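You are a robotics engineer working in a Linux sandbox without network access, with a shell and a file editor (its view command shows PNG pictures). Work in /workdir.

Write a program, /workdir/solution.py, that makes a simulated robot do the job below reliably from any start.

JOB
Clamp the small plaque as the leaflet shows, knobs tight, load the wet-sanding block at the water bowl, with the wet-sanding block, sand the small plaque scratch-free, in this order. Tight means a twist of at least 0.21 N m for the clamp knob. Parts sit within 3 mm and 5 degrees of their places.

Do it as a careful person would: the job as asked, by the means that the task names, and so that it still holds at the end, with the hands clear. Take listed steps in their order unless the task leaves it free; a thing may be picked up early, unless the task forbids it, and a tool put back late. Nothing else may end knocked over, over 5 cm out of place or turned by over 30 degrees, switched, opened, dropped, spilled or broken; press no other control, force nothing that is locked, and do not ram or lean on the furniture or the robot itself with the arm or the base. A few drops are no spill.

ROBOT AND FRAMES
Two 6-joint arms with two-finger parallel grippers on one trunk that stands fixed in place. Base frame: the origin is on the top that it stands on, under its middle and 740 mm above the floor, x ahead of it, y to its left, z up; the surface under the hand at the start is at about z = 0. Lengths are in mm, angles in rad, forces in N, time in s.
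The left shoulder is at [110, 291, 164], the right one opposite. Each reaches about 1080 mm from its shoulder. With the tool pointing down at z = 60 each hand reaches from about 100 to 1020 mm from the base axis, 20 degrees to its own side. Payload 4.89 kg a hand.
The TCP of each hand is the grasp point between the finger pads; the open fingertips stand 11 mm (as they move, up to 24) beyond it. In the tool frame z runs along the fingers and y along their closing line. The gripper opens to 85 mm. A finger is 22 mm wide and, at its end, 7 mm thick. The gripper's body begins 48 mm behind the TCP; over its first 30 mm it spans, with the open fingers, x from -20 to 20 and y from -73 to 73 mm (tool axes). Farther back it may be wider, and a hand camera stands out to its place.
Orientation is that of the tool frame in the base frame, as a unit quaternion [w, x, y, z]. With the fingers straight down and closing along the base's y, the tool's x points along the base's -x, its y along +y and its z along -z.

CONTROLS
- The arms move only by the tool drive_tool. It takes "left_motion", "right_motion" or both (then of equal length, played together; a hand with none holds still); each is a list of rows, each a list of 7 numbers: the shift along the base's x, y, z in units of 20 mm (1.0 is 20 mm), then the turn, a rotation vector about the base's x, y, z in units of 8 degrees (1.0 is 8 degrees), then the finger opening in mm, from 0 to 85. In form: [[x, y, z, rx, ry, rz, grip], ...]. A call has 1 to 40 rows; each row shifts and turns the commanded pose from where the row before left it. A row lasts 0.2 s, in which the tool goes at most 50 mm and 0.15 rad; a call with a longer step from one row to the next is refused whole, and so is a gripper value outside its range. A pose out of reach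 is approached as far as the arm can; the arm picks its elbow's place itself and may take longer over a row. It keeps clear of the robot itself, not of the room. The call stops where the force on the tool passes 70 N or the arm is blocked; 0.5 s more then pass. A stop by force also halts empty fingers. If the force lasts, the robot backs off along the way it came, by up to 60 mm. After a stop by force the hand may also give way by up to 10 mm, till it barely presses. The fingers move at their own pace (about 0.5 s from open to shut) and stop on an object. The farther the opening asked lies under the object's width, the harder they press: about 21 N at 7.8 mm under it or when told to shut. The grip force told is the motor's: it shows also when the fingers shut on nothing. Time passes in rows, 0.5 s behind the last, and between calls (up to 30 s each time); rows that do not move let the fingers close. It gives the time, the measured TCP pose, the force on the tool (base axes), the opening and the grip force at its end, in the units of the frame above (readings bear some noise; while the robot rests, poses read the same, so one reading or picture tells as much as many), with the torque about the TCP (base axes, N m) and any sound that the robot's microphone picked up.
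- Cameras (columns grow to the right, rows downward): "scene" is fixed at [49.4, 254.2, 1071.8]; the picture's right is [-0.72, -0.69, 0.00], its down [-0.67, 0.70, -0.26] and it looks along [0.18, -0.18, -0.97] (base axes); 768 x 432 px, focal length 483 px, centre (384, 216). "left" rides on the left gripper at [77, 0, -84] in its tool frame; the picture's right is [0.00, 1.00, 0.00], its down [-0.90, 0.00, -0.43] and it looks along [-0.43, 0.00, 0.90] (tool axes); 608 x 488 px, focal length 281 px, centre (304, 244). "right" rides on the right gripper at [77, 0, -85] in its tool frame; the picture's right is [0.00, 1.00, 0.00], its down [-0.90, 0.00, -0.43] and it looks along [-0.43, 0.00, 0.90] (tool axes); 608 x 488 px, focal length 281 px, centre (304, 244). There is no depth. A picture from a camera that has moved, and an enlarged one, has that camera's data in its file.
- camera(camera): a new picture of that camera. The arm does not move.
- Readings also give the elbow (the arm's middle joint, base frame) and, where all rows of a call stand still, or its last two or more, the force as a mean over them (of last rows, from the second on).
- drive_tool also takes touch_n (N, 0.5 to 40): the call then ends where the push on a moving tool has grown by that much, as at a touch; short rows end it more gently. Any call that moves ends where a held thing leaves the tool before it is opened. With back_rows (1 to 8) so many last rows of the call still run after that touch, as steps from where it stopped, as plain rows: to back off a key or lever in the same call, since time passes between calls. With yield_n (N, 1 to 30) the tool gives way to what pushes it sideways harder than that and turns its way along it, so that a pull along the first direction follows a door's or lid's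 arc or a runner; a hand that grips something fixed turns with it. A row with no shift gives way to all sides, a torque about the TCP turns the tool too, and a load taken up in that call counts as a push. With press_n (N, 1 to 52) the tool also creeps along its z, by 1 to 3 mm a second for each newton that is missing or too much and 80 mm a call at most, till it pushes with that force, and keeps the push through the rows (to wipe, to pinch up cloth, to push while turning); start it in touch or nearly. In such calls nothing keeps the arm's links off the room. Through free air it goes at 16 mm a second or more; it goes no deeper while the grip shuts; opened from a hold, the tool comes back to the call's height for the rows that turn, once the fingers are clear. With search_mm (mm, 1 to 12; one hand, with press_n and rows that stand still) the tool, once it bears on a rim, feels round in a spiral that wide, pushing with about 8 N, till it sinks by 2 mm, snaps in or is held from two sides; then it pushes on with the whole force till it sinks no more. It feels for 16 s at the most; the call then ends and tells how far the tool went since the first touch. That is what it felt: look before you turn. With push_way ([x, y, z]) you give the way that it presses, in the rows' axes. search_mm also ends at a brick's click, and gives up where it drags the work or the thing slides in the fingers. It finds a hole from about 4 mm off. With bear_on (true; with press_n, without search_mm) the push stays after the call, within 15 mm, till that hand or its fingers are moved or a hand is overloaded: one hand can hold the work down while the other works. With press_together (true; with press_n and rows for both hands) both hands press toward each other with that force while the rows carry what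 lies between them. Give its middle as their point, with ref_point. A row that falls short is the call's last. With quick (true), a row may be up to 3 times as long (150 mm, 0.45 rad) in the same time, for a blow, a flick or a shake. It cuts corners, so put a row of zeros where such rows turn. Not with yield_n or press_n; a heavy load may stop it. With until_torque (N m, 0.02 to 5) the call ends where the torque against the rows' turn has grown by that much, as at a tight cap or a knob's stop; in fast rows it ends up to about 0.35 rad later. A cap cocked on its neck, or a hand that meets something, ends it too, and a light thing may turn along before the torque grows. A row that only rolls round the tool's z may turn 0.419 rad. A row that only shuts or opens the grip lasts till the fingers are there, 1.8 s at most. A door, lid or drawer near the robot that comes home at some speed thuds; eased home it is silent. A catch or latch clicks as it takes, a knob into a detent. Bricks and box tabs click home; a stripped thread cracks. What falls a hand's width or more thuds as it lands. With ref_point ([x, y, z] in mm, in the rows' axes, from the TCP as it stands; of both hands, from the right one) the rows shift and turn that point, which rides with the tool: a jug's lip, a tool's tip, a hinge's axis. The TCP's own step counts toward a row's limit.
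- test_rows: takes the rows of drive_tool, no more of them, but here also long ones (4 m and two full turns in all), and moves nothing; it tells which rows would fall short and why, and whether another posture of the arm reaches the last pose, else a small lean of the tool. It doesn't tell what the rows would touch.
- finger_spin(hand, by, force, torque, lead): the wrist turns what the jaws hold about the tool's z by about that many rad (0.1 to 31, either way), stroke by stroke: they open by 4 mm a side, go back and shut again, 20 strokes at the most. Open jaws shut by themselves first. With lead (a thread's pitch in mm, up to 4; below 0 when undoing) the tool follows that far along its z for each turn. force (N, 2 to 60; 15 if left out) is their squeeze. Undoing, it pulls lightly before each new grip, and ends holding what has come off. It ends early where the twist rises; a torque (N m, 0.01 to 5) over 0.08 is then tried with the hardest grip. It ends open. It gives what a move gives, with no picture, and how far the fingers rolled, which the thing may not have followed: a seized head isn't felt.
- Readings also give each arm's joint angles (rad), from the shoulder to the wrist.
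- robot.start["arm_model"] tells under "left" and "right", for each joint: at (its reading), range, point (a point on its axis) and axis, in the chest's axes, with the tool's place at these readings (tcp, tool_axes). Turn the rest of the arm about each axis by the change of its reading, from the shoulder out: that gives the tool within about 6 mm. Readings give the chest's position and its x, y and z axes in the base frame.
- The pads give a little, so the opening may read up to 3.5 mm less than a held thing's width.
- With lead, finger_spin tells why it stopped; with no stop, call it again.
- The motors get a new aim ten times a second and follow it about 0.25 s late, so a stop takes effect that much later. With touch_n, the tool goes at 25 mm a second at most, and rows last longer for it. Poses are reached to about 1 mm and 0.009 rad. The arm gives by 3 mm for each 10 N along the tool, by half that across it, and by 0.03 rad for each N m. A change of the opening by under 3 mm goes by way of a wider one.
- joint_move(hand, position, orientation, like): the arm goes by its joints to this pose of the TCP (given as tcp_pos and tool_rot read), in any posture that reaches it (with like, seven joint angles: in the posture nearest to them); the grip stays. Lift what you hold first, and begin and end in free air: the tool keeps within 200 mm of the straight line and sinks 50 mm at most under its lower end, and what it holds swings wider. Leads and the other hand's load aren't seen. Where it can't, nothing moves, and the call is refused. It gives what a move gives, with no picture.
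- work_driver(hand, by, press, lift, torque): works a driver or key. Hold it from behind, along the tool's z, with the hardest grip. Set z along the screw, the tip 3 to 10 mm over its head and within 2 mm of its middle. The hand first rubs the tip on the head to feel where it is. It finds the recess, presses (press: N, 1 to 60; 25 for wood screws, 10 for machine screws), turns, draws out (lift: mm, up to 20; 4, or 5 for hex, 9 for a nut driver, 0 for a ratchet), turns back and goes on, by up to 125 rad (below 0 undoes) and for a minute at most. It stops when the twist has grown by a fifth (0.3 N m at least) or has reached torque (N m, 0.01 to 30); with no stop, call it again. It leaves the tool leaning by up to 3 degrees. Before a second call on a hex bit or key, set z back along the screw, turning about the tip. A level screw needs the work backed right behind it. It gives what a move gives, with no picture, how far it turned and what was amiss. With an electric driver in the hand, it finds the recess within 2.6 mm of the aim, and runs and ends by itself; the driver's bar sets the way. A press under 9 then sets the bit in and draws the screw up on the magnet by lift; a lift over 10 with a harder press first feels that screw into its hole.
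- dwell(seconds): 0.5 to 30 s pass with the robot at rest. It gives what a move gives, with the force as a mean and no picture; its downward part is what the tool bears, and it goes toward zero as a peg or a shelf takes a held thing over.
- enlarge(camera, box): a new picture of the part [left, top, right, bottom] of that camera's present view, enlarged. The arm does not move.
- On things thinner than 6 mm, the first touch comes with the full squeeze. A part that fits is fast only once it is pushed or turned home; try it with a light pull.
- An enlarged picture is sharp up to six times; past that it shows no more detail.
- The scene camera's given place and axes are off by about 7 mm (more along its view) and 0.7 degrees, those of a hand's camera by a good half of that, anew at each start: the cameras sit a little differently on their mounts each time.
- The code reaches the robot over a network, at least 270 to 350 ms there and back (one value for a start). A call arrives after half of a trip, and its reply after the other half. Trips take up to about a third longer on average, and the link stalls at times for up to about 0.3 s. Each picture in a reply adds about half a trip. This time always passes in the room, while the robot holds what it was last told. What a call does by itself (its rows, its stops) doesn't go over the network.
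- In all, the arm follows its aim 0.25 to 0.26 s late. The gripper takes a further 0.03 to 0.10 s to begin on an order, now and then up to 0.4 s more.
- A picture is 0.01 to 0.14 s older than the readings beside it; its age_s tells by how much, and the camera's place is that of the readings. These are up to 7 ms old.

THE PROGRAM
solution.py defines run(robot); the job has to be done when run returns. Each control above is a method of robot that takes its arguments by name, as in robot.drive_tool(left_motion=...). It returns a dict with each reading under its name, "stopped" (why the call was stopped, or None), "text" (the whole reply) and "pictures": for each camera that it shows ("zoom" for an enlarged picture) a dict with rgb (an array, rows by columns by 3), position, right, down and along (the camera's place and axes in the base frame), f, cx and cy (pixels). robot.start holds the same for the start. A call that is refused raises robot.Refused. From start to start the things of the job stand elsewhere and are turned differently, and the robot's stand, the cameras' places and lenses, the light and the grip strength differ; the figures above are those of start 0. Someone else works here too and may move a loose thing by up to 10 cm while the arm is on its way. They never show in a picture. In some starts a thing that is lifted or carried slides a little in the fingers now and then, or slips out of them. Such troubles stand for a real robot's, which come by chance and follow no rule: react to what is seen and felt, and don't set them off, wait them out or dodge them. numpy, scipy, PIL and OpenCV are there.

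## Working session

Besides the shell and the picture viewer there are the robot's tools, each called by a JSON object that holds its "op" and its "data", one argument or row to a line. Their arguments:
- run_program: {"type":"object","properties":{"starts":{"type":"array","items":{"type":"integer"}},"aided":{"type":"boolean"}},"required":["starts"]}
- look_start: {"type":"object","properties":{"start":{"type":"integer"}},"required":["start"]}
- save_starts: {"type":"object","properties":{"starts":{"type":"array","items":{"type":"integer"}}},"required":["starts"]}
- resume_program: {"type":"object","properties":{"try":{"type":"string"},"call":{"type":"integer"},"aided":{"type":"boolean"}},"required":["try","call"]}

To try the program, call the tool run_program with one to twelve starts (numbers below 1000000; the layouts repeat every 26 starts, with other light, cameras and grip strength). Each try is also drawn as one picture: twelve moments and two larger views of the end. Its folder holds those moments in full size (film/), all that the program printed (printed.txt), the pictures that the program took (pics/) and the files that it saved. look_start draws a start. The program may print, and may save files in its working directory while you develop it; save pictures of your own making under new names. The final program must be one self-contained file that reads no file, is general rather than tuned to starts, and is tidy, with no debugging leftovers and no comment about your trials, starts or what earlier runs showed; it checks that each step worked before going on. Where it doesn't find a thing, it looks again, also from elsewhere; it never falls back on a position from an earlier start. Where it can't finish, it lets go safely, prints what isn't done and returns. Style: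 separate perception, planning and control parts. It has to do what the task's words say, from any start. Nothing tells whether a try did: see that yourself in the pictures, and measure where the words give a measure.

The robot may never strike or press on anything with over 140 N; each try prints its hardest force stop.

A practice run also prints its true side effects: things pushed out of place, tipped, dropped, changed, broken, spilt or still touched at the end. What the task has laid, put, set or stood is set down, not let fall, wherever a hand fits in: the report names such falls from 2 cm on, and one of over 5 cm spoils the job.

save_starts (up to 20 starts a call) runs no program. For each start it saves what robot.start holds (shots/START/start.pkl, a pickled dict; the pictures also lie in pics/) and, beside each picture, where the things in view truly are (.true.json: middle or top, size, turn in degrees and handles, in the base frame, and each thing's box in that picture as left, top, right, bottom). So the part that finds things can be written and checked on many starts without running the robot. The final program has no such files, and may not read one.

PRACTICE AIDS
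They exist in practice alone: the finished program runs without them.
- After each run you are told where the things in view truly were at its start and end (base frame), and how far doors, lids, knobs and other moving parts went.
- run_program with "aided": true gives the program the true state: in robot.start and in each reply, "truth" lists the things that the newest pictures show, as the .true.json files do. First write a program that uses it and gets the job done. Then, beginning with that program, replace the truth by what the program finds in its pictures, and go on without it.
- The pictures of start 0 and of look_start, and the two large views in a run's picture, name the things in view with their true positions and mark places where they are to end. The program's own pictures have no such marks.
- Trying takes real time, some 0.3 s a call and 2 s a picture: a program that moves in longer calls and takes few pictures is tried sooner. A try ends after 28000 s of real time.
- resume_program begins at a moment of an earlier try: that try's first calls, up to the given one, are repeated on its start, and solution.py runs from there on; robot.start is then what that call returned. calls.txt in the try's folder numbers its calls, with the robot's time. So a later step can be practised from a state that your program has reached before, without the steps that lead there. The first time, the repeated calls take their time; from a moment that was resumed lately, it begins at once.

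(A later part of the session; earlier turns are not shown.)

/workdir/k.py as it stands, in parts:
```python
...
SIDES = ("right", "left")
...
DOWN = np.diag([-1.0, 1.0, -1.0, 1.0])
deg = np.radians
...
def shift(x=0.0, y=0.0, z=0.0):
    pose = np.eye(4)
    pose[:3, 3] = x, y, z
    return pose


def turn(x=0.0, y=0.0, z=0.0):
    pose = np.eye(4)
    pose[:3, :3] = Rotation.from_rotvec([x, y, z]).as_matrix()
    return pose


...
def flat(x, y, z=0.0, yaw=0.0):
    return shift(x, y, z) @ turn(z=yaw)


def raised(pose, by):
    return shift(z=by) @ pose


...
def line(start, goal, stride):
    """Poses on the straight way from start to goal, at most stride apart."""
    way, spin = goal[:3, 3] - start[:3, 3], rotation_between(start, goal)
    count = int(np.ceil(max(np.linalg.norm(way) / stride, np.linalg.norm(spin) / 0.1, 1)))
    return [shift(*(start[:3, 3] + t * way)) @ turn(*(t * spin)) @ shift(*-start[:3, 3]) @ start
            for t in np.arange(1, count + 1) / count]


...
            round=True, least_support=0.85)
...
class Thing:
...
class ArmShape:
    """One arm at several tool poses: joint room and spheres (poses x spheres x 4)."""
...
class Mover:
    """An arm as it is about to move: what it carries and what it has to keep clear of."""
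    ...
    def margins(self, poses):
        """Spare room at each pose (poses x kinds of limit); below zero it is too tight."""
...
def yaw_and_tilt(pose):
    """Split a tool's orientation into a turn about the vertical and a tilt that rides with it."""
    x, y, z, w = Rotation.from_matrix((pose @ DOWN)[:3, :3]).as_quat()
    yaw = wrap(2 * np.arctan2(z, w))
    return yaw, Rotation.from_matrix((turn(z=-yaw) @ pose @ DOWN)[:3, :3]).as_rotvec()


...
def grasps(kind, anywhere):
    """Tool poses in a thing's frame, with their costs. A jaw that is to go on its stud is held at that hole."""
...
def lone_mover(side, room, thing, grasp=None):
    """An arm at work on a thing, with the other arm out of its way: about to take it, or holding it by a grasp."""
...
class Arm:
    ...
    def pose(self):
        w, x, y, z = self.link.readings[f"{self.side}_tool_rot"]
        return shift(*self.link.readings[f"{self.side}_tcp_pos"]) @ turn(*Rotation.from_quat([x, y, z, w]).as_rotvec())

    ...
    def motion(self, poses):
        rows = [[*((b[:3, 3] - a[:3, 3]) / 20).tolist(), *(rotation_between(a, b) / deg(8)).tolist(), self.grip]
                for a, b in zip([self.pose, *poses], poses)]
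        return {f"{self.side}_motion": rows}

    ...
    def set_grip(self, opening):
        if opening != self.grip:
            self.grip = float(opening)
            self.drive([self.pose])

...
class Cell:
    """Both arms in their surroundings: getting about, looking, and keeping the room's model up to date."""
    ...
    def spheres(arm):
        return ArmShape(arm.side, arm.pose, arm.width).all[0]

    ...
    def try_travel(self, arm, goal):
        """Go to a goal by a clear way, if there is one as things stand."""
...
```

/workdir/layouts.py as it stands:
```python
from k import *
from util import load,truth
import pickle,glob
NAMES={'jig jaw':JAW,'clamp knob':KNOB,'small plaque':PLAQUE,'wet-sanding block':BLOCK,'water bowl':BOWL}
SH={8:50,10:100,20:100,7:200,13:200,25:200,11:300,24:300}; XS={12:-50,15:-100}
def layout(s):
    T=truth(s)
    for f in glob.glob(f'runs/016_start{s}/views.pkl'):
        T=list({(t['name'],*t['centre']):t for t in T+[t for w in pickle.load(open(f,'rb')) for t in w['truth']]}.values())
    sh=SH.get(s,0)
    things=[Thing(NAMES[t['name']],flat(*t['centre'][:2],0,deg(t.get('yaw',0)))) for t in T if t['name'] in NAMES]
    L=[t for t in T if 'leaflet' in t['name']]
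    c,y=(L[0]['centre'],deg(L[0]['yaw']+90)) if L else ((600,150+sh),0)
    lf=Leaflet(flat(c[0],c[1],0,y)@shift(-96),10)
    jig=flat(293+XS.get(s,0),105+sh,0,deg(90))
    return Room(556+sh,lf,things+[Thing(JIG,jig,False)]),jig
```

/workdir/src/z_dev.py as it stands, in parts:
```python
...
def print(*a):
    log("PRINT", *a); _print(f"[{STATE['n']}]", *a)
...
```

View /workdir/v/a.png

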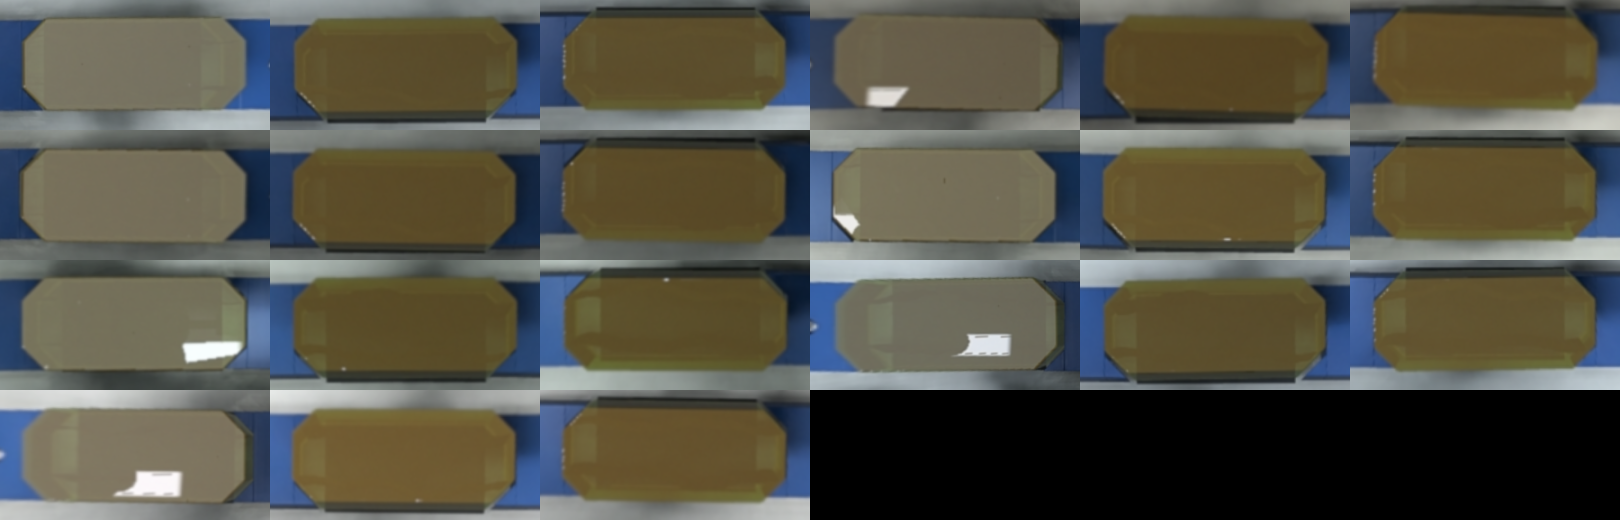

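```bash
cd /workdir; grep -h "calib" runs/019*/log.txt | cut -c1-120; grep -h "fit verify" runs/019*/log.txt | sed 's/  fit verify //; s/mid.*//' | sort | cut -c1-150 | awk 'NR%2'; grep -h "check_hold\|confirm water" runs/019*/log.txt | grep "block\|bowl" | sed 's/  fit //' | cut -c1-190 | head -24
cat > t12.py <<'E'
from layouts import *
import k
np.set_printoptions(precision=0,suppress=True,linewidth=200)
room,jig=layout(15)
th=[t for t in room.things if t.kind is PLAQUE][0]
room.things=[t for t in room.things if t.kind not in (JAW,KNOB)]
for side in SIDES:
  for g,c in grasps(PLAQUE,True):
    m=lone_mover(side,room,th).margins([raised(th.pose@g,b) for b in (0,45,90)]).min(0)
    if m.min()>-8: print(side,g[:3,3],np.degrees(yaw_and_tilt(g)[0]).round(),np.degrees(yaw_and_tilt(g)[1]),m)
E
python t12.py
```

```text
  calib 6 [ 0.7 -3.1 -7.5] [1.2 4.9 2.8] (295.1,104.9,0.0|90.2|0.0,0.0) 1.00 1.00
  calib 6 [-1.2 -1.6 -0.5] [-5.3  5.9  1.3] (294.9,105.2,0.0|90.1|0.0,0.0) 1.00 1.00
  calib 6 [ 4.5 -2.6  6.6] [ 1.8  6.8 -1. ] (294.9,105.1,0.0|90.2|0.0,0.0) 1.00 1.00
  calib 6 [-5.  -3.3 -6.8] [-5.6  4.  -2. ] (294.6,105.0,0.0|90.3|0.0,0.0) 1.00 1.00
  calib 6 [ 0.2 -1.9 -0. ] [5.  2.5 4.2] (295.0,405.1,0.0|89.9|0.0,0.0) 1.00 1.00
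  calib 5 [-1.  -1.5 -9.3] [-0.2 -0.1 -0.1] (295.1,405.2,0.0|90.1|0.0,0.0) 1.00 1.00
  calib 6 [-0.2  1.4 -2.5] [-4.1 -3.2  0.7] (195.0,104.9,0.0|89.8|0.0,0.0) 1.00 1.00
  calib 5 [-3.7  1.9 -4.4] [4.4 1.  6.7] (195.0,105.0,0.0|89.3|0.0,0.0) 1.00 1.00
  calib 6 [0.6 1.4 1.9] [ 3.2  4.8 -0.7] (294.9,104.9,0.0|90.1|0.0,0.0) 1.00 1.00
  calib 6 [-0.6  2.7 -4. ] [ 5.4 -7.3 -9.8] (295.0,105.1,0.0|90.1|0.0,0.0) 1.00 1.00
  calib 6 [-3.4  0.2 -2.7] [3.6 6.7 5.7] (294.9,404.9,0.0|89.9|0.0,0.0) 1.00 1.00
  calib 5 [-0.  -1.3 -6.4] [ 0.5 -7.2 18.3] (295.2,404.7,0.0|88.6|0.0,0.0) 1.00 1.00
  calib 6 [ 0.6  0.5 -1.4] [6.4 8.1 4.3] (295.1,105.0,0.0|90.1|0.0,0.0) 1.00 1.00
  calib 6 [ 2.8  2.  -4.2] [-1.4  4.2 -3.3] (294.9,104.9,0.0|90.5|0.0,0.0) 1.00 1.00
  calib 6 [ 1.2  1.2 -1.5] [ 5.8 -3.5 14.6] (294.8,304.9,0.0|89.5|0.0,0.0) 1.00 1.00
  calib 5 [ 4.2  1.6 -1.1] [ 5.5 -3.9 -4.1] (294.7,304.9,0.0|90.1|0.0,0.0) 1.00 1.00
clamp knob (194.1,-19.1,28.0|-0.4|0.0,0.0) -> (194.9,-18.6,34.1|-0.6|0.9,-8.3) seen 1.00 sup 1.00 true [195.0, -19.0, 38.0] -68.0 0 
clamp knob (293.6,280.8,28.0|-0.7|0.0,0.0) -> (294.5,279.6,31.4|-1.3|-0.9,-1.5) seen 1.00 sup 1.00 true [295.0, 281.0, 38.0] -87.0 0 
clamp knob (294.2,229.0,28.0|0.3|0.0,0.0) -> (294.1,228.1,30.3|-0.7|-1.8,-2.4) seen 1.00 sup 0.97 true [295.0, 229.0, 38.0] 175.0 0 
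clamp knob (294.8,229.0,28.0|0.1|0.0,0.0) -> (294.5,229.6,29.9|0.1|-1.7,-0.8) seen 1.00 sup 1.00 true [295.0, 229.0, 38.0] 125.0 0 
clamp knob (295.0,281.1,28.0|0.0|0.0,0.0) -> (294.8,280.2,28.7|-0.7|-0.9,-1.7) seen 1.00 sup 1.00 true [295.0, 281.0, 38.0] 136.0 0 
clamp knob (295.1,-19.0,28.0|0.1|0.0,0.0) -> (295.2,-19.9,30.0|-1.9|-1.9,-4.4) seen 1.00 sup 0.97 true [295.0, -19.0, 38.0] -129.0 0 
clamp knob (295.3,-19.0,28.0|0.3|0.0,0.0) -> (292.1,-21.0,33.4|-6.1|-4.7,1.6) seen 1.00 sup 1.00 true [295.0, -19.0, 38.0] -22.0 0 
clamp knob (295.6,-19.0,28.0|0.3|0.0,0.0) -> (294.4,-18.3,32.4|0.3|-3.0,-2.9) seen 1.00 sup 1.00 true [295.0, -19.0, 38.0] -144.0 0 
jig jaw (194.3,8.4,16.0|-90.4|0.0,0.0) -> (195.0,8.2,18.4|-91.6|-0.0,0.4) seen 1.00 sup 1.00 true [194.0, 8.0, 22.0] -91.0 0 
jig jaw (293.9,308.3,16.0|-90.7|0.0,0.0) -> (294.8,308.8,17.7|-91.6|0.3,-1.6) seen 1.00 sup 1.00 true [294.0, 308.0, 22.0] -90.0 0 
jig jaw (294.3,208.4,16.0|-90.3|0.0,0.0) -> (295.2,208.8,18.0|-90.3|-0.0,-0.6) seen 1.00 sup 0.99 true [295.0, 208.0, 22.0] -90.0 0 
jig jaw (294.8,201.5,16.0|90.1|0.0,0.0) -> (295.0,200.7,16.1|90.3|0.1,-0.7) seen 1.00 sup 1.00 true [295.0, 201.0, 22.0] 90.0 0 
jig jaw (295.0,308.6,16.0|-90.0|0.0,0.0) -> (294.4,308.7,16.0|-89.3|1.4,1.3) seen 1.00 sup 1.00 true [295.0, 308.0, 22.0] -89.0 0 
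jig jaw (295.0,8.5,16.0|-89.9|0.0,0.0) -> (296.0,8.5,17.3|-90.6|0.9,-1.0) seen 1.00 sup 1.00 true [295.0, 8.0, 22.0] -91.0 0 
jig jaw (295.2,8.5,16.0|-89.7|0.0,0.0) -> (295.0,9.6,16.8|-90.9|2.0,-2.1) seen 1.00 sup 1.00 true [295.0, 9.0, 22.0] -91.0 0 
jig jaw (295.5,8.5,16.0|-89.7|0.0,0.0) -> (295.3,8.7,18.1|-88.9|4.1,-0.5) seen 1.00 sup 1.00 true [295.0, 8.0, 22.0] -89.0 0 
plaque (294.7,304.9,16.4|-90.3|0.0,0.0) -> (295.3,303.7,14.0|-90.5|-1.4,-4.1) seen 1.00 sup 1.00 true [296.0, 305.0, 25.0] -90.0 0 
plaque (294.9,105.0,16.4|90.1|0.0,0.0) -> (295.3,106.0,12.5|90.5|-3.2,-2.8) seen 1.00 sup 1.00 true [295.0, 104.0, 25.0] 91.0 0 
plaque (295.0,105.0,16.4|90.3|0.0,0.0) -> (295.7,104.3,17.1|90.8|-2.7,3.4) seen 1.00 sup 1.00 true [295.0, 105.0, 25.0] 90.0 0 
plaque (295.0,405.1,16.4|90.0|0.0,0.0) -> (295.3,403.2,15.5|88.9|0.4,-1.8) seen 1.00 sup 0.93 true [295.0, 405.0, 25.0] -91.0 0 
check_hold sanding block (346.2,487.1,70.1|-120.0|-0.1,0.2) -> (348.3,490.9,68.3|-120.0|-0.0,3.3) seen 0.58 sup 1.00 true [347.0, 487.0, 91.0] -120.0 0 mid [347.7 489.9  89.3]
confirm water bowl (347.7,486.6,0.0|1.7|0.0,0.0) -> (342.4,491.2,0.0|2.8|0.0,0.0) seen 0.89 sup 0.83 true [343.0, 492.0, 22.0] -76.0 0 mid [342.4 491.2  22.5]
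check_hold sanding block (295.3,105.2,73.3|-90.0|-0.3,0.2) -> (295.3,105.8,73.0|-90.1|-0.3,0.7) seen 0.58 sup 1.00 true [296.0, 103.0, 96.0] -90.0 3 mid [295.4 105.5  94. ]
check_hold sanding block (405.0,215.0,72.7|158.6|0.4,-0.1) -> (404.8,215.2,74.3|158.6|0.3,2.6) seen 0.54 sup 1.00 true [402.0, 216.0, 97.0] 159.0 0 mid [403.9 215.7  95.3]
check_hold sanding block (275.8,483.7,70.0|80.0|0.1,0.2) -> (275.9,484.2,70.2|79.9|0.2,-1.2) seen 0.46 sup 1.00 true [276.0, 485.0, 91.0] 80.0 0 mid [275.8 483.8  91.2]
confirm water bowl (276.2,482.6,0.0|12.3|0.0,0.0) -> (274.3,487.5,0.0|2.2|0.0,0.0) seen 0.84 sup 0.86 true [275.0, 489.0, 22.0] -150.0 0 mid [274.3 487.5  22.5]
check_hold sanding block (293.6,104.7,75.2|90.1|0.3,-0.4) -> (293.4,105.1,74.9|90.1|0.4,-0.8) seen 0.46 sup 1.00 true [294.0, 106.0, 96.0] 90.0 1 mid [293.6 104.8  95.9]
check_hold sanding block (408.4,305.8,74.9|93.9|0.2,-0.1) -> (408.3,305.8,75.6|94.1|0.2,-1.2) seen 0.46 sup 1.00 true [409.0, 306.0, 96.0] 94.0 0 mid [408.4 305.4  96.6]
check_hold sanding block (98.7,667.7,72.5|60.2|0.1,-0.1) -> (98.6,667.1,72.0|60.1|0.0,1.2) seen 0.48 sup 1.00 true [99.0, 668.0, 94.0] 60.0 0 mid [ 98.9 667.5  93. ]
confirm water bowl (97.9,667.9,0.0|5.3|0.0,0.0) -> (102.2,665.1,0.0|-26.6|0.0,0.0) seen 0.80 sup 0.83 true [102.0, 666.0, 22.0] 170.0 0 mid [102.2 665.1  22.5]
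check_hold sanding block (292.4,407.2,74.4|0.1|-0.2,0.2) -> (292.3,407.1,74.4|0.1|-0.3,0.6) seen 0.48 sup 1.00 true [292.0, 408.0, 96.0] 0.0 1 mid [292.5 407.2  95.4]
check_hold sanding block (395.2,654.5,69.4|65.2|0.0,0.0) -> (395.1,654.3,70.0|65.1|0.0,-0.4) seen 0.48 sup 1.00 true [395.0, 654.0, 91.0] 65.0 1 mid [395.1 654.2  91. ]
check_hold sanding block (358.5,398.5,72.1|-0.0|0.3,-0.2) -> (358.4,399.1,72.2|0.1|0.4,0.3) seen 0.40 sup 1.00 true [359.0, 398.0, 93.0] 180.0 0 mid [358.5 398.9  93.2]
confirm water bowl (359.9,396.7,0.0|0.1|0.0,0.0) -> (360.9,399.0,0.0|-9.4|0.0,0.0) seen 0.82 sup 0.87 true [361.0, 399.0, 22.0] -77.0 0 mid [360.9 399.   22.5]
check_hold sanding block (295.2,105.2,72.4|0.1|0.4,0.2) -> (295.1,105.3,72.4|0.1|0.4,0.5) seen 0.40 sup 1.00 true [296.0, 105.0, 93.0] 180.0 0 mid [295.3 105.2  93.4]
check_hold sanding block (419.4,205.8,72.2|5.1|0.3,-0.0) -> (419.9,206.0,72.1|5.2|0.3,-0.6) seen 0.38 sup 1.00 true [419.0, 205.0, 94.0] -175.0 0 mid [419.7 205.8  93.1]
check_hold sanding block (87.7,738.3,72.7|40.0|0.1,-0.2) -> (87.5,737.3,73.3|40.1|0.0,1.3) seen 0.48 sup 1.00 true [87.0, 738.0, 94.0] -140.0 0 mid [ 87.9 737.6  94.3]
confirm water bowl (88.0,737.6,0.0|-0.7|0.0,0.0) -> (86.7,735.3,0.0|-6.1|0.0,0.0) seen 0.80 sup 0.86 true [86.0, 736.0, 22.0] 35.0 0 mid [ 86.7 735.3  22.5]
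check_hold sanding block (295.2,404.9,73.4|-0.9|-0.2,0.1) -> (295.0,404.8,73.3|-0.9|-0.3,1.1) seen 0.48 sup 1.00 true [295.0, 406.0, 94.0] 179.0 1 mid [295.4 404.9  94.3]
check_hold sanding block (474.8,680.2,72.3|45.6|0.3,0.2) -> (474.2,679.7,73.3|45.6|0.4,1.0) seen 0.44 sup 1.00 true [474.0, 680.0, 93.0] -134.0 0 mid [474.6 679.9  94.3]
check_hold sanding block (355.2,441.4,72.4|39.7|0.1,-0.1) -> (355.9,442.6,71.8|40.2|-0.0,-1.4) seen 0.48 sup 1.00 true [356.0, 442.0, 93.0] -140.0 0 mid [355.5 442.2  92.8]
confirm water bowl (353.9,440.5,0.0|-0.3|0.0,0.0) -> (351.8,445.9,0.0|-7.2|0.0,0.0) seen 0.85 sup 0.92 true [352.0, 446.0, 22.0] 80.0 0 mid [351.8 445.9  22.5]
check_hold sanding block (293.9,106.4,74.2|0.2|-0.1,-0.3) -> (293.5,106.3,74.4|0.3|-0.1,0.1) seen 0.48 sup 1.00 true [294.0, 106.0, 96.0] 180.0 1 mid [293.6 106.4  95.4]
check_hold sanding block (428.6,132.9,73.6|19.0|0.3,-0.1) -> (429.4,133.1,73.1|19.1|0.3,-1.2) seen 0.48 sup 1.00 true [429.0, 132.0, 95.0] -162.0 1 mid [429.  132.9  94.1]
right [ 0.  0. 25.] 0.0 [0. 0. 0.] [186. 281.  69.  -7. 190.  82.]
right [ 4.  0. 27.] 0.0 [ 0. 12.  0.] [186. 281.  65.  -0. 191.  84.]
right [ 8.  0. 27.] 0.0 [ 0. 24.  0.] [184. 281.  59.   5. 191.  87.]
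right [ 8. -0. 27.] -180.0 [ -0. -24.  -0.] [184. 281.  59.   5. 191.  87.]
right [ 4. -0. 27.] -180.0 [ -0. -12.  -0.] [186. 281.  65.  -0. 191.  84.]
right [ 0.  0. 25.] -180.0 [ 0.  0. -0.] [186. 281.  69.  -7. 190.  82.]
right [14.  0. 27.] 0.0 [  0. -12.   0.] [184. 281.  72.  -7. 190.  68.]
right [18.  0. 25.] 0.0 [0. 0. 0.] [186. 281.  68.   0. 191.  90.]
right [22.  0. 27.] 0.0 [ 0. 12.  0.] [184. 281.  65.  10. 191. 102.]
right [26.  0. 27.] 0.0 [ 0. 24.  0.] [181. 281.  60.  11. 192. 104.]
right [26. -0. 27.] -180.0 [ -0. -24.  -0.] [181. 281.  60.  11. 192. 104.]
right [22. -0. 27.] -180.0 [ -0. -12.  -0.] [184. 281.  65.  10. 191. 102.]
right [18.  0. 25.] -180.0 [ 0.  0. -0.] [186. 281.  68.   0. 191. 100.]
right [14.  0. 27.] -180.0 [ 0. 12. -0.] [184. 281.  72.  -7. 190.  92.]
right [-14.   0.  27.] 0.0 [ 0. 12.  0.] [187. 281.  65.  -7. 190.  66.]
right [-10.   0.  27.] 0.0 [ 0. 24.  0.] [187. 281.  58.  -0. 191.  69.]
right [-10.  -0.  27.] -180.0 [ -0. -24.  -0.] [187. 281.  58.  -0. 191.  69.]
right [-14.  -0.  27.] -180.0 [ -0. -12.  -0.] [187. 281.  65.  -7. 190.  66.]
```

```bash
cd /workdir; cat k.py > solution.py; cat >> solution.py <<'E'
def run(robot):
    np.set_printoptions(precision=0,suppress=True,linewidth=200)
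    cell=Cell(robot); R,L=cell.arms['right'],cell.arms['left']
    for arm in (R,L): cell.try_travel(arm,raised(arm.pose,max(380-arm.pose[2,3],0)))
    th=Thing(PLAQUE,flat(36,285,0,deg(2)))
    R.set_grip(70)
    for park in (flat(193,491,680,deg(90))@DOWN, flat(260,286,680,0)@DOWN):
        print('park',cell.try_travel(L,park), np.degrees(ArmShape('left',L.pose).azimuth))
        print('go',cell.try_travel(R,flat(-10,240,140)@DOWN) or cell.try_travel(R,flat(60,150,140)@DOWN))
        for x,lean in itertools.product((-36,-18,0,18,36),(-34,-24,-12,0,12,24,34)):
            g=flat(x,0,4+11*abs(np.sin(deg(lean))))@turn(y=deg(lean))@DOWN@shift(z=-20.7)
            P=[raised(th.pose@g,b) for b in (100,80,60,40,20,0)]
            m=Mover('right',cell.room,70,None,cell.spheres(L)).margins(P).min(0)
            if m[3]<-5: continue
            path=line(R.pose,P[0],40)+P
            t=robot.test_rows(**R.motion(path))['text']
            print(x,lean,m[2:4],'ok' if 'would fall' not in t else t[t.index('(row'):][:85] if '(row' in t else t[:150],len(path))
        cell.try_travel(R,flat(200,-50,300)@DOWN)
E
```

```text
(no output)
```

{"op": "run_program", "data": {
  "starts": [15],
  "aided": true
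}}

```text
start 15: the program ran to its end; ended at 35 s after 41 calls; force stops 0; side effects: none; picture: runs/020_start15/film.png
truly, at the start (base frame, mm): small plaque middle [36.0, 285.0, 9.0], turned -178.0 degrees; jig jaw middle [71.0, -121.0, 6.0], turned -152.0 degrees; jig jaw middle [60.0, 116.0, 6.0], turned -150.0 degrees; clamp knob middle [340.0, -111.0, 10.0], turned 65.0 degrees; clamp knob middle [289.0, -173.0, 10.0], turned -41.0 degrees; wet-sanding block middle [302.0, 199.0, 21.0], turned 20.0 degrees; water bowl middle [312.0, 461.0, 22.0], turned 54.0 degrees; sanding leaflet middle [507.0, 33.0, 133.0], turned -89.0 degrees
truly, at the end (base frame, mm): small plaque middle [36.0, 285.0, 9.0], turned -178.0 degrees; jig jaw middle [71.0, -121.0, 6.0], turned -152.0 degrees; jig jaw middle [60.0, 116.0, 6.0], turned -150.0 degrees; clamp knob middle [340.0, -111.0, 10.0], turned 65.0 degrees; clamp knob middle [289.0, -173.0, 10.0], turned -41.0 degrees; wet-sanding block middle [302.0, 199.0, 21.0], turned 20.0 degrees; water bowl middle [312.0, 461.0, 22.0], turned 54.0 degrees; sanding leaflet middle [507.0, 33.0, 133.0], turned -89.0 degrees; orange t-shirt middle [253.0, -317.0, 31.0]
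park True [91.]
go True
-36 -34 [26. 21.] ok 12
-36 -24 [52. 20.] ok 11
-36 -12 [66. 18.] (row 9: the arm would meet the robot's body; short by 20.0 mm and 0.0 rad; no clear p 9
-36 0 [68. 10.] (row 7: the arm would meet the robot's body; short by 7.0 mm and 0.0 rad; no clear po 8
-36 12 [71.  0.] (row 6: the arm would meet the other arm; short by 20.0 mm and 0.0 rad; no clear post 9
-18 -34 [36. 12.] (row 10: the arm would meet the robot's body; short by 20.0 mm and 0.0 rad; no clear  12
-18 -24 [60. 11.] (row 9: the arm would meet the robot's body; short by 21.0 mm and 0.0 rad; no clear p 11
-18 -12 [65. 10.] (row 6: the arm would meet the robot's body; short by 5.0 mm and 0.0 rad; no clear po 9
-18 0 [68.  0.] (row 2: the arm would meet the other arm; short by 3.0 mm and 0.0 rad; no clear postu 8
0 -34 [47.  6.] (row 9: the arm would meet the robot's body; short by 10.0 mm and 0.0 rad; no clear p 12
0 -24 [59.  5.] (row 8: the arm would meet the robot's body; short by 9.0 mm and 0.0 rad; no clear po 11
0 -12 [65. -0.] (row 3: the arm would meet the other arm; short by 6.0 mm and 0.017 rad; no clear pos 9
18 -34 [51.  2.] (row 8: the arm would meet the other arm; short by 18.0 mm and 0.0 rad; no clear post 12
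18 -24 [58. -1.] (row 5: the arm would meet the other arm; short by 8.0 mm and 0.052 rad; no clear pos 11
36 -34 [49. -3.] (row 6: the arm would meet the other arm; short by 13.0 mm and 0.087 rad; no clear po 12
park True [-1.]
go False
```

```bash
cd /workdir && cat mk.sh && sh mk.sh && wc -l src/*.py && cat src/a_geometry.py src/a2_things.py
```

```text
cat src/a_geometry.py src/a2_things.py src/b_percept.py src/c_arm.py src/d_route.py src/e_plan.py src/f_control.py src/g_job.py > k.py
if [ "$1" = final ]; then cp k.py solution.py; else cat k.py src/z_dev.py > solution.py; fi
python -c "import solution"
  107 src/a2_things.py
   94 src/a_geometry.py
  353 src/b_percept.py
  101 src/c_arm.py
  108 src/d_route.py
  217 src/e_plan.py
  271 src/f_control.py
  229 src/g_job.py
   88 src/z_dev.py
 1568 total
"""Clamp the plaque in the wet-sanding jig, wet the block and sand the plaque clear.

Lengths are in mm, angles in rad. A pose is a 4 x 4 matrix in the base frame.
The parts of this file: geometry, perception, planning, control, the job.
"""
import functools
import itertools
from dataclasses import dataclass, field, replace

import cv2
import numpy as np
from scipy.spatial.transform import Rotation

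# ----------------------------------------------------------------------------
# Geometry
# ----------------------------------------------------------------------------

SIDES = ("right", "left")
UP = np.array([0.0, 0.0, 1.0])
DOWN = np.diag([-1.0, 1.0, -1.0, 1.0])
deg = np.radians
inv = np.linalg.inv


class Setback(Exception):
    """A step did not work; it may be tried again."""


class Slip(Setback):
    """A held thing has left the fingers."""


class Missing(Setback):
    """A thing is not where it was seen."""

    def __init__(self, thing):
        super().__init__(f"the {thing.kind.name} is no longer where it was")
        self.thing = thing


class Failure(Exception):
    """The job cannot be finished."""


def shift(x=0.0, y=0.0, z=0.0):
    pose = np.eye(4)
    pose[:3, 3] = x, y, z
    return pose


def turn(x=0.0, y=0.0, z=0.0):
    pose = np.eye(4)
    pose[:3, :3] = Rotation.from_rotvec([x, y, z]).as_matrix()
    return pose


def twist(step):
    return shift(*step[:3]) @ turn(*step[3:])


def flat(x, y, z=0.0, yaw=0.0):
    return shift(x, y, z) @ turn(z=yaw)


def raised(pose, by):
    return shift(z=by) @ pose


def yaw_of(pose):
    return np.arctan2(pose[1, 0], pose[0, 0])


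def wrap(angle):
    return (angle + np.pi) % (2 * np.pi) - np.pi


def apply(pose, points):
    return np.asarray(points, float) @ pose[:3, :3].T + pose[:3, 3]


def rotation_between(start, goal):
    return Rotation.from_matrix(goal[:3, :3] @ start[:3, :3].T).as_rotvec()


def distance(a, b):
    return float(np.linalg.norm(a[:3, 3] - b[:3, 3]))


def angle(a, b):
    return float(np.linalg.norm(rotation_between(a, b)))


def unit(vectors):
    return vectors / np.maximum(np.linalg.norm(vectors, axis=-1, keepdims=True), 1e-9)


def line(start, goal, stride):
    """Poses on the straight way from start to goal, at most stride apart."""
    way, spin = goal[:3, 3] - start[:3, 3], rotation_between(start, goal)
    count = int(np.ceil(max(np.linalg.norm(way) / stride, np.linalg.norm(spin) / 0.1, 1)))
    return [shift(*(start[:3, 3] + t * way)) @ turn(*(t * spin)) @ shift(*-start[:3, 3]) @ start
            for t in np.arange(1, count + 1) / count]


def circle(radius, count):
    angles = np.arange(count) * 2 * np.pi / count
    return radius * np.stack([np.cos(angles), np.sin(angles)], 1)


def box(length, width, corner=0.0):
    """A rectangle's outline, anticlockwise, with its corners cut off."""
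    a, b = length / 2, width / 2
    half = [(a, corner - b), (a, b - corner), (a - corner, b), (corner - a, b)] if corner else [(a, -b), (a, b)]
    return np.array(half + [(-x, -y) for x, y in half])


# ----------------------------------------------------------------------------
# The things of the job
# ----------------------------------------------------------------------------

@dataclass(eq=False)
class Kind:
    """A kind of thing. Its frame lies in the middle of its underside, x along its length."""
    name: str
    size: tuple            # length, width and height overall
    outline: np.ndarray    # of the body that shows in pictures ...
    low: float             # ... which reaches from this height ...
    high: float            # ... to this one
    layer: str             # the picture's layer in which that body stands out
    levels: tuple          # that layer's value where it is surely not, and where it surely is
    contrast: float        # the weakest edge that counts
    slack: float           # how far a true edge may lie from the outline
    least_match: float     # the poorest template match that is worth a closer look
    reddest: float = 1.0   # what is redder than this is something else
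    round: bool = False
    least_support: float = 0.7    # the share of its visible outline that has to show as an edge

    def __post_init__(self):
        points, normals = [], []
        for start, end in zip(self.outline, np.roll(self.outline, -1, 0)):
            count = max(1, int(np.linalg.norm(end - start) / 3.5))
            points += [start + (end - start) * (k + 1) / (count + 1) for k in range(count)]
            normals += [unit(np.array([end[1] - start[1], start[0] - end[0], 0.0]))] * count
        self.points, self.normals = np.array(points), np.array(normals)

    def silhouette(self, eye):
        """Points on the edges that bound the body as seen from eye, with their outward normals."""
        facing = ((eye[:2] - self.points) * self.normals[:, :2]).sum(1) > 0
        return np.column_stack([self.points, np.where(facing, self.low, self.high)]), self.normals


JAW_OUTLINE = np.array([(45, -26), (45, 26), (-45, 26), (-33.3, 14.2), (-33.3, -14.2), (-45, -26)])
JAW = Kind("jig jaw", (91, 52, 12), JAW_OUTLINE, 0.5, 12.4, "blue", (0.08, 0.18), 0.04, 1.2, 0.5)
KNOB = Kind("clamp knob", (32, 32, 20), circle(15.9, 36), 6.5, 19.7, "dark", (0.08, 0.24), 0.04, 1.5, 0.55, 0.07,
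            round=True, least_support=0.85)
PLAQUE = Kind("plaque", (124, 52, 18), box(124, 52, 13), 0, 18, "yellow", (0.05, 0.095), 0.02, 1.8, 0.45, 0.125)
BLOCK = Kind("sanding block", (62, 40, 42), box(59, 37.2, 2), 13, 41, "orange", (0.17, 0.27), 0.05, 2.0, 0.6)
BOWL = Kind("water bowl", (141, 141, 45), circle(70.5, 60), 45, 45, "light", (-0.02, 0.02), 0.04, 2.5, 0.35, 0.1, True)
JIG = Kind("jig", (310, 120, 16), box(96, 56), 16.4, 16.4, "dark", (0.2, 0.45), 0.12, 0.8, 0.8, 0.1)

JAW_HOLE = 27.5      # of the stud's hole, along a jaw
STUD_AT = 124.0      # of the studs, along the jig
STUD_TOP = 46.0
THREAD_PITCH = 1.25
THREAD_LENGTH = 7.6  # by which a knob goes down from where its thread takes
BOWL_FLOOR = 5.0


@dataclass(eq=False)
class Thing:
    kind: Kind
    pose: np.ndarray
    loose: bool = True

    def distance(self, points):
        size = np.array(self.kind.size, float)
        local = np.abs(apply(inv(self.pose @ shift(z=size[2] / 2)), points))
        if self.kind.round:
            local = np.stack([np.hypot(local[..., 0], local[..., 1]), 0 * local[..., 0], local[..., 2]], -1)
        beyond = local - size / 2
        return np.linalg.norm(np.maximum(beyond, 0), axis=-1) + np.minimum(beyond.max(-1), 0)

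    def corners(self):
        return apply(self.pose, [(x, y, z) for x, y in self.kind.outline for z in (0, self.kind.size[2])])


@dataclass
class Leaflet:
    """The leaflet's stand: a wedge whose frame lies in the middle of its front foot, x to the back."""
    pose: np.ndarray
    doubt: float    # how much farther it may reach to each side
    WIDTH, DEPTH, HEIGHT, LEAN = 420.0, 193.0, 265.0, deg(30)

    def distance(self, points):
        x, y, z = np.moveaxis(apply(inv(self.pose), points), -1, 0)
        return np.max([z * np.sin(self.LEAN) - x * np.cos(self.LEAN), x - self.DEPTH, z - self.HEIGHT,
                       np.abs(y) - self.WIDTH / 2 - self.doubt], axis=0)

    def corners(self):
        section = [(4, 0), (self.HEIGHT * np.tan(self.LEAN), self.HEIGHT), (self.DEPTH, 0)]
        return apply(self.pose, [(x, y, z) for x, z in section for y in (-self.WIDTH / 2, self.WIDTH / 2)])
```

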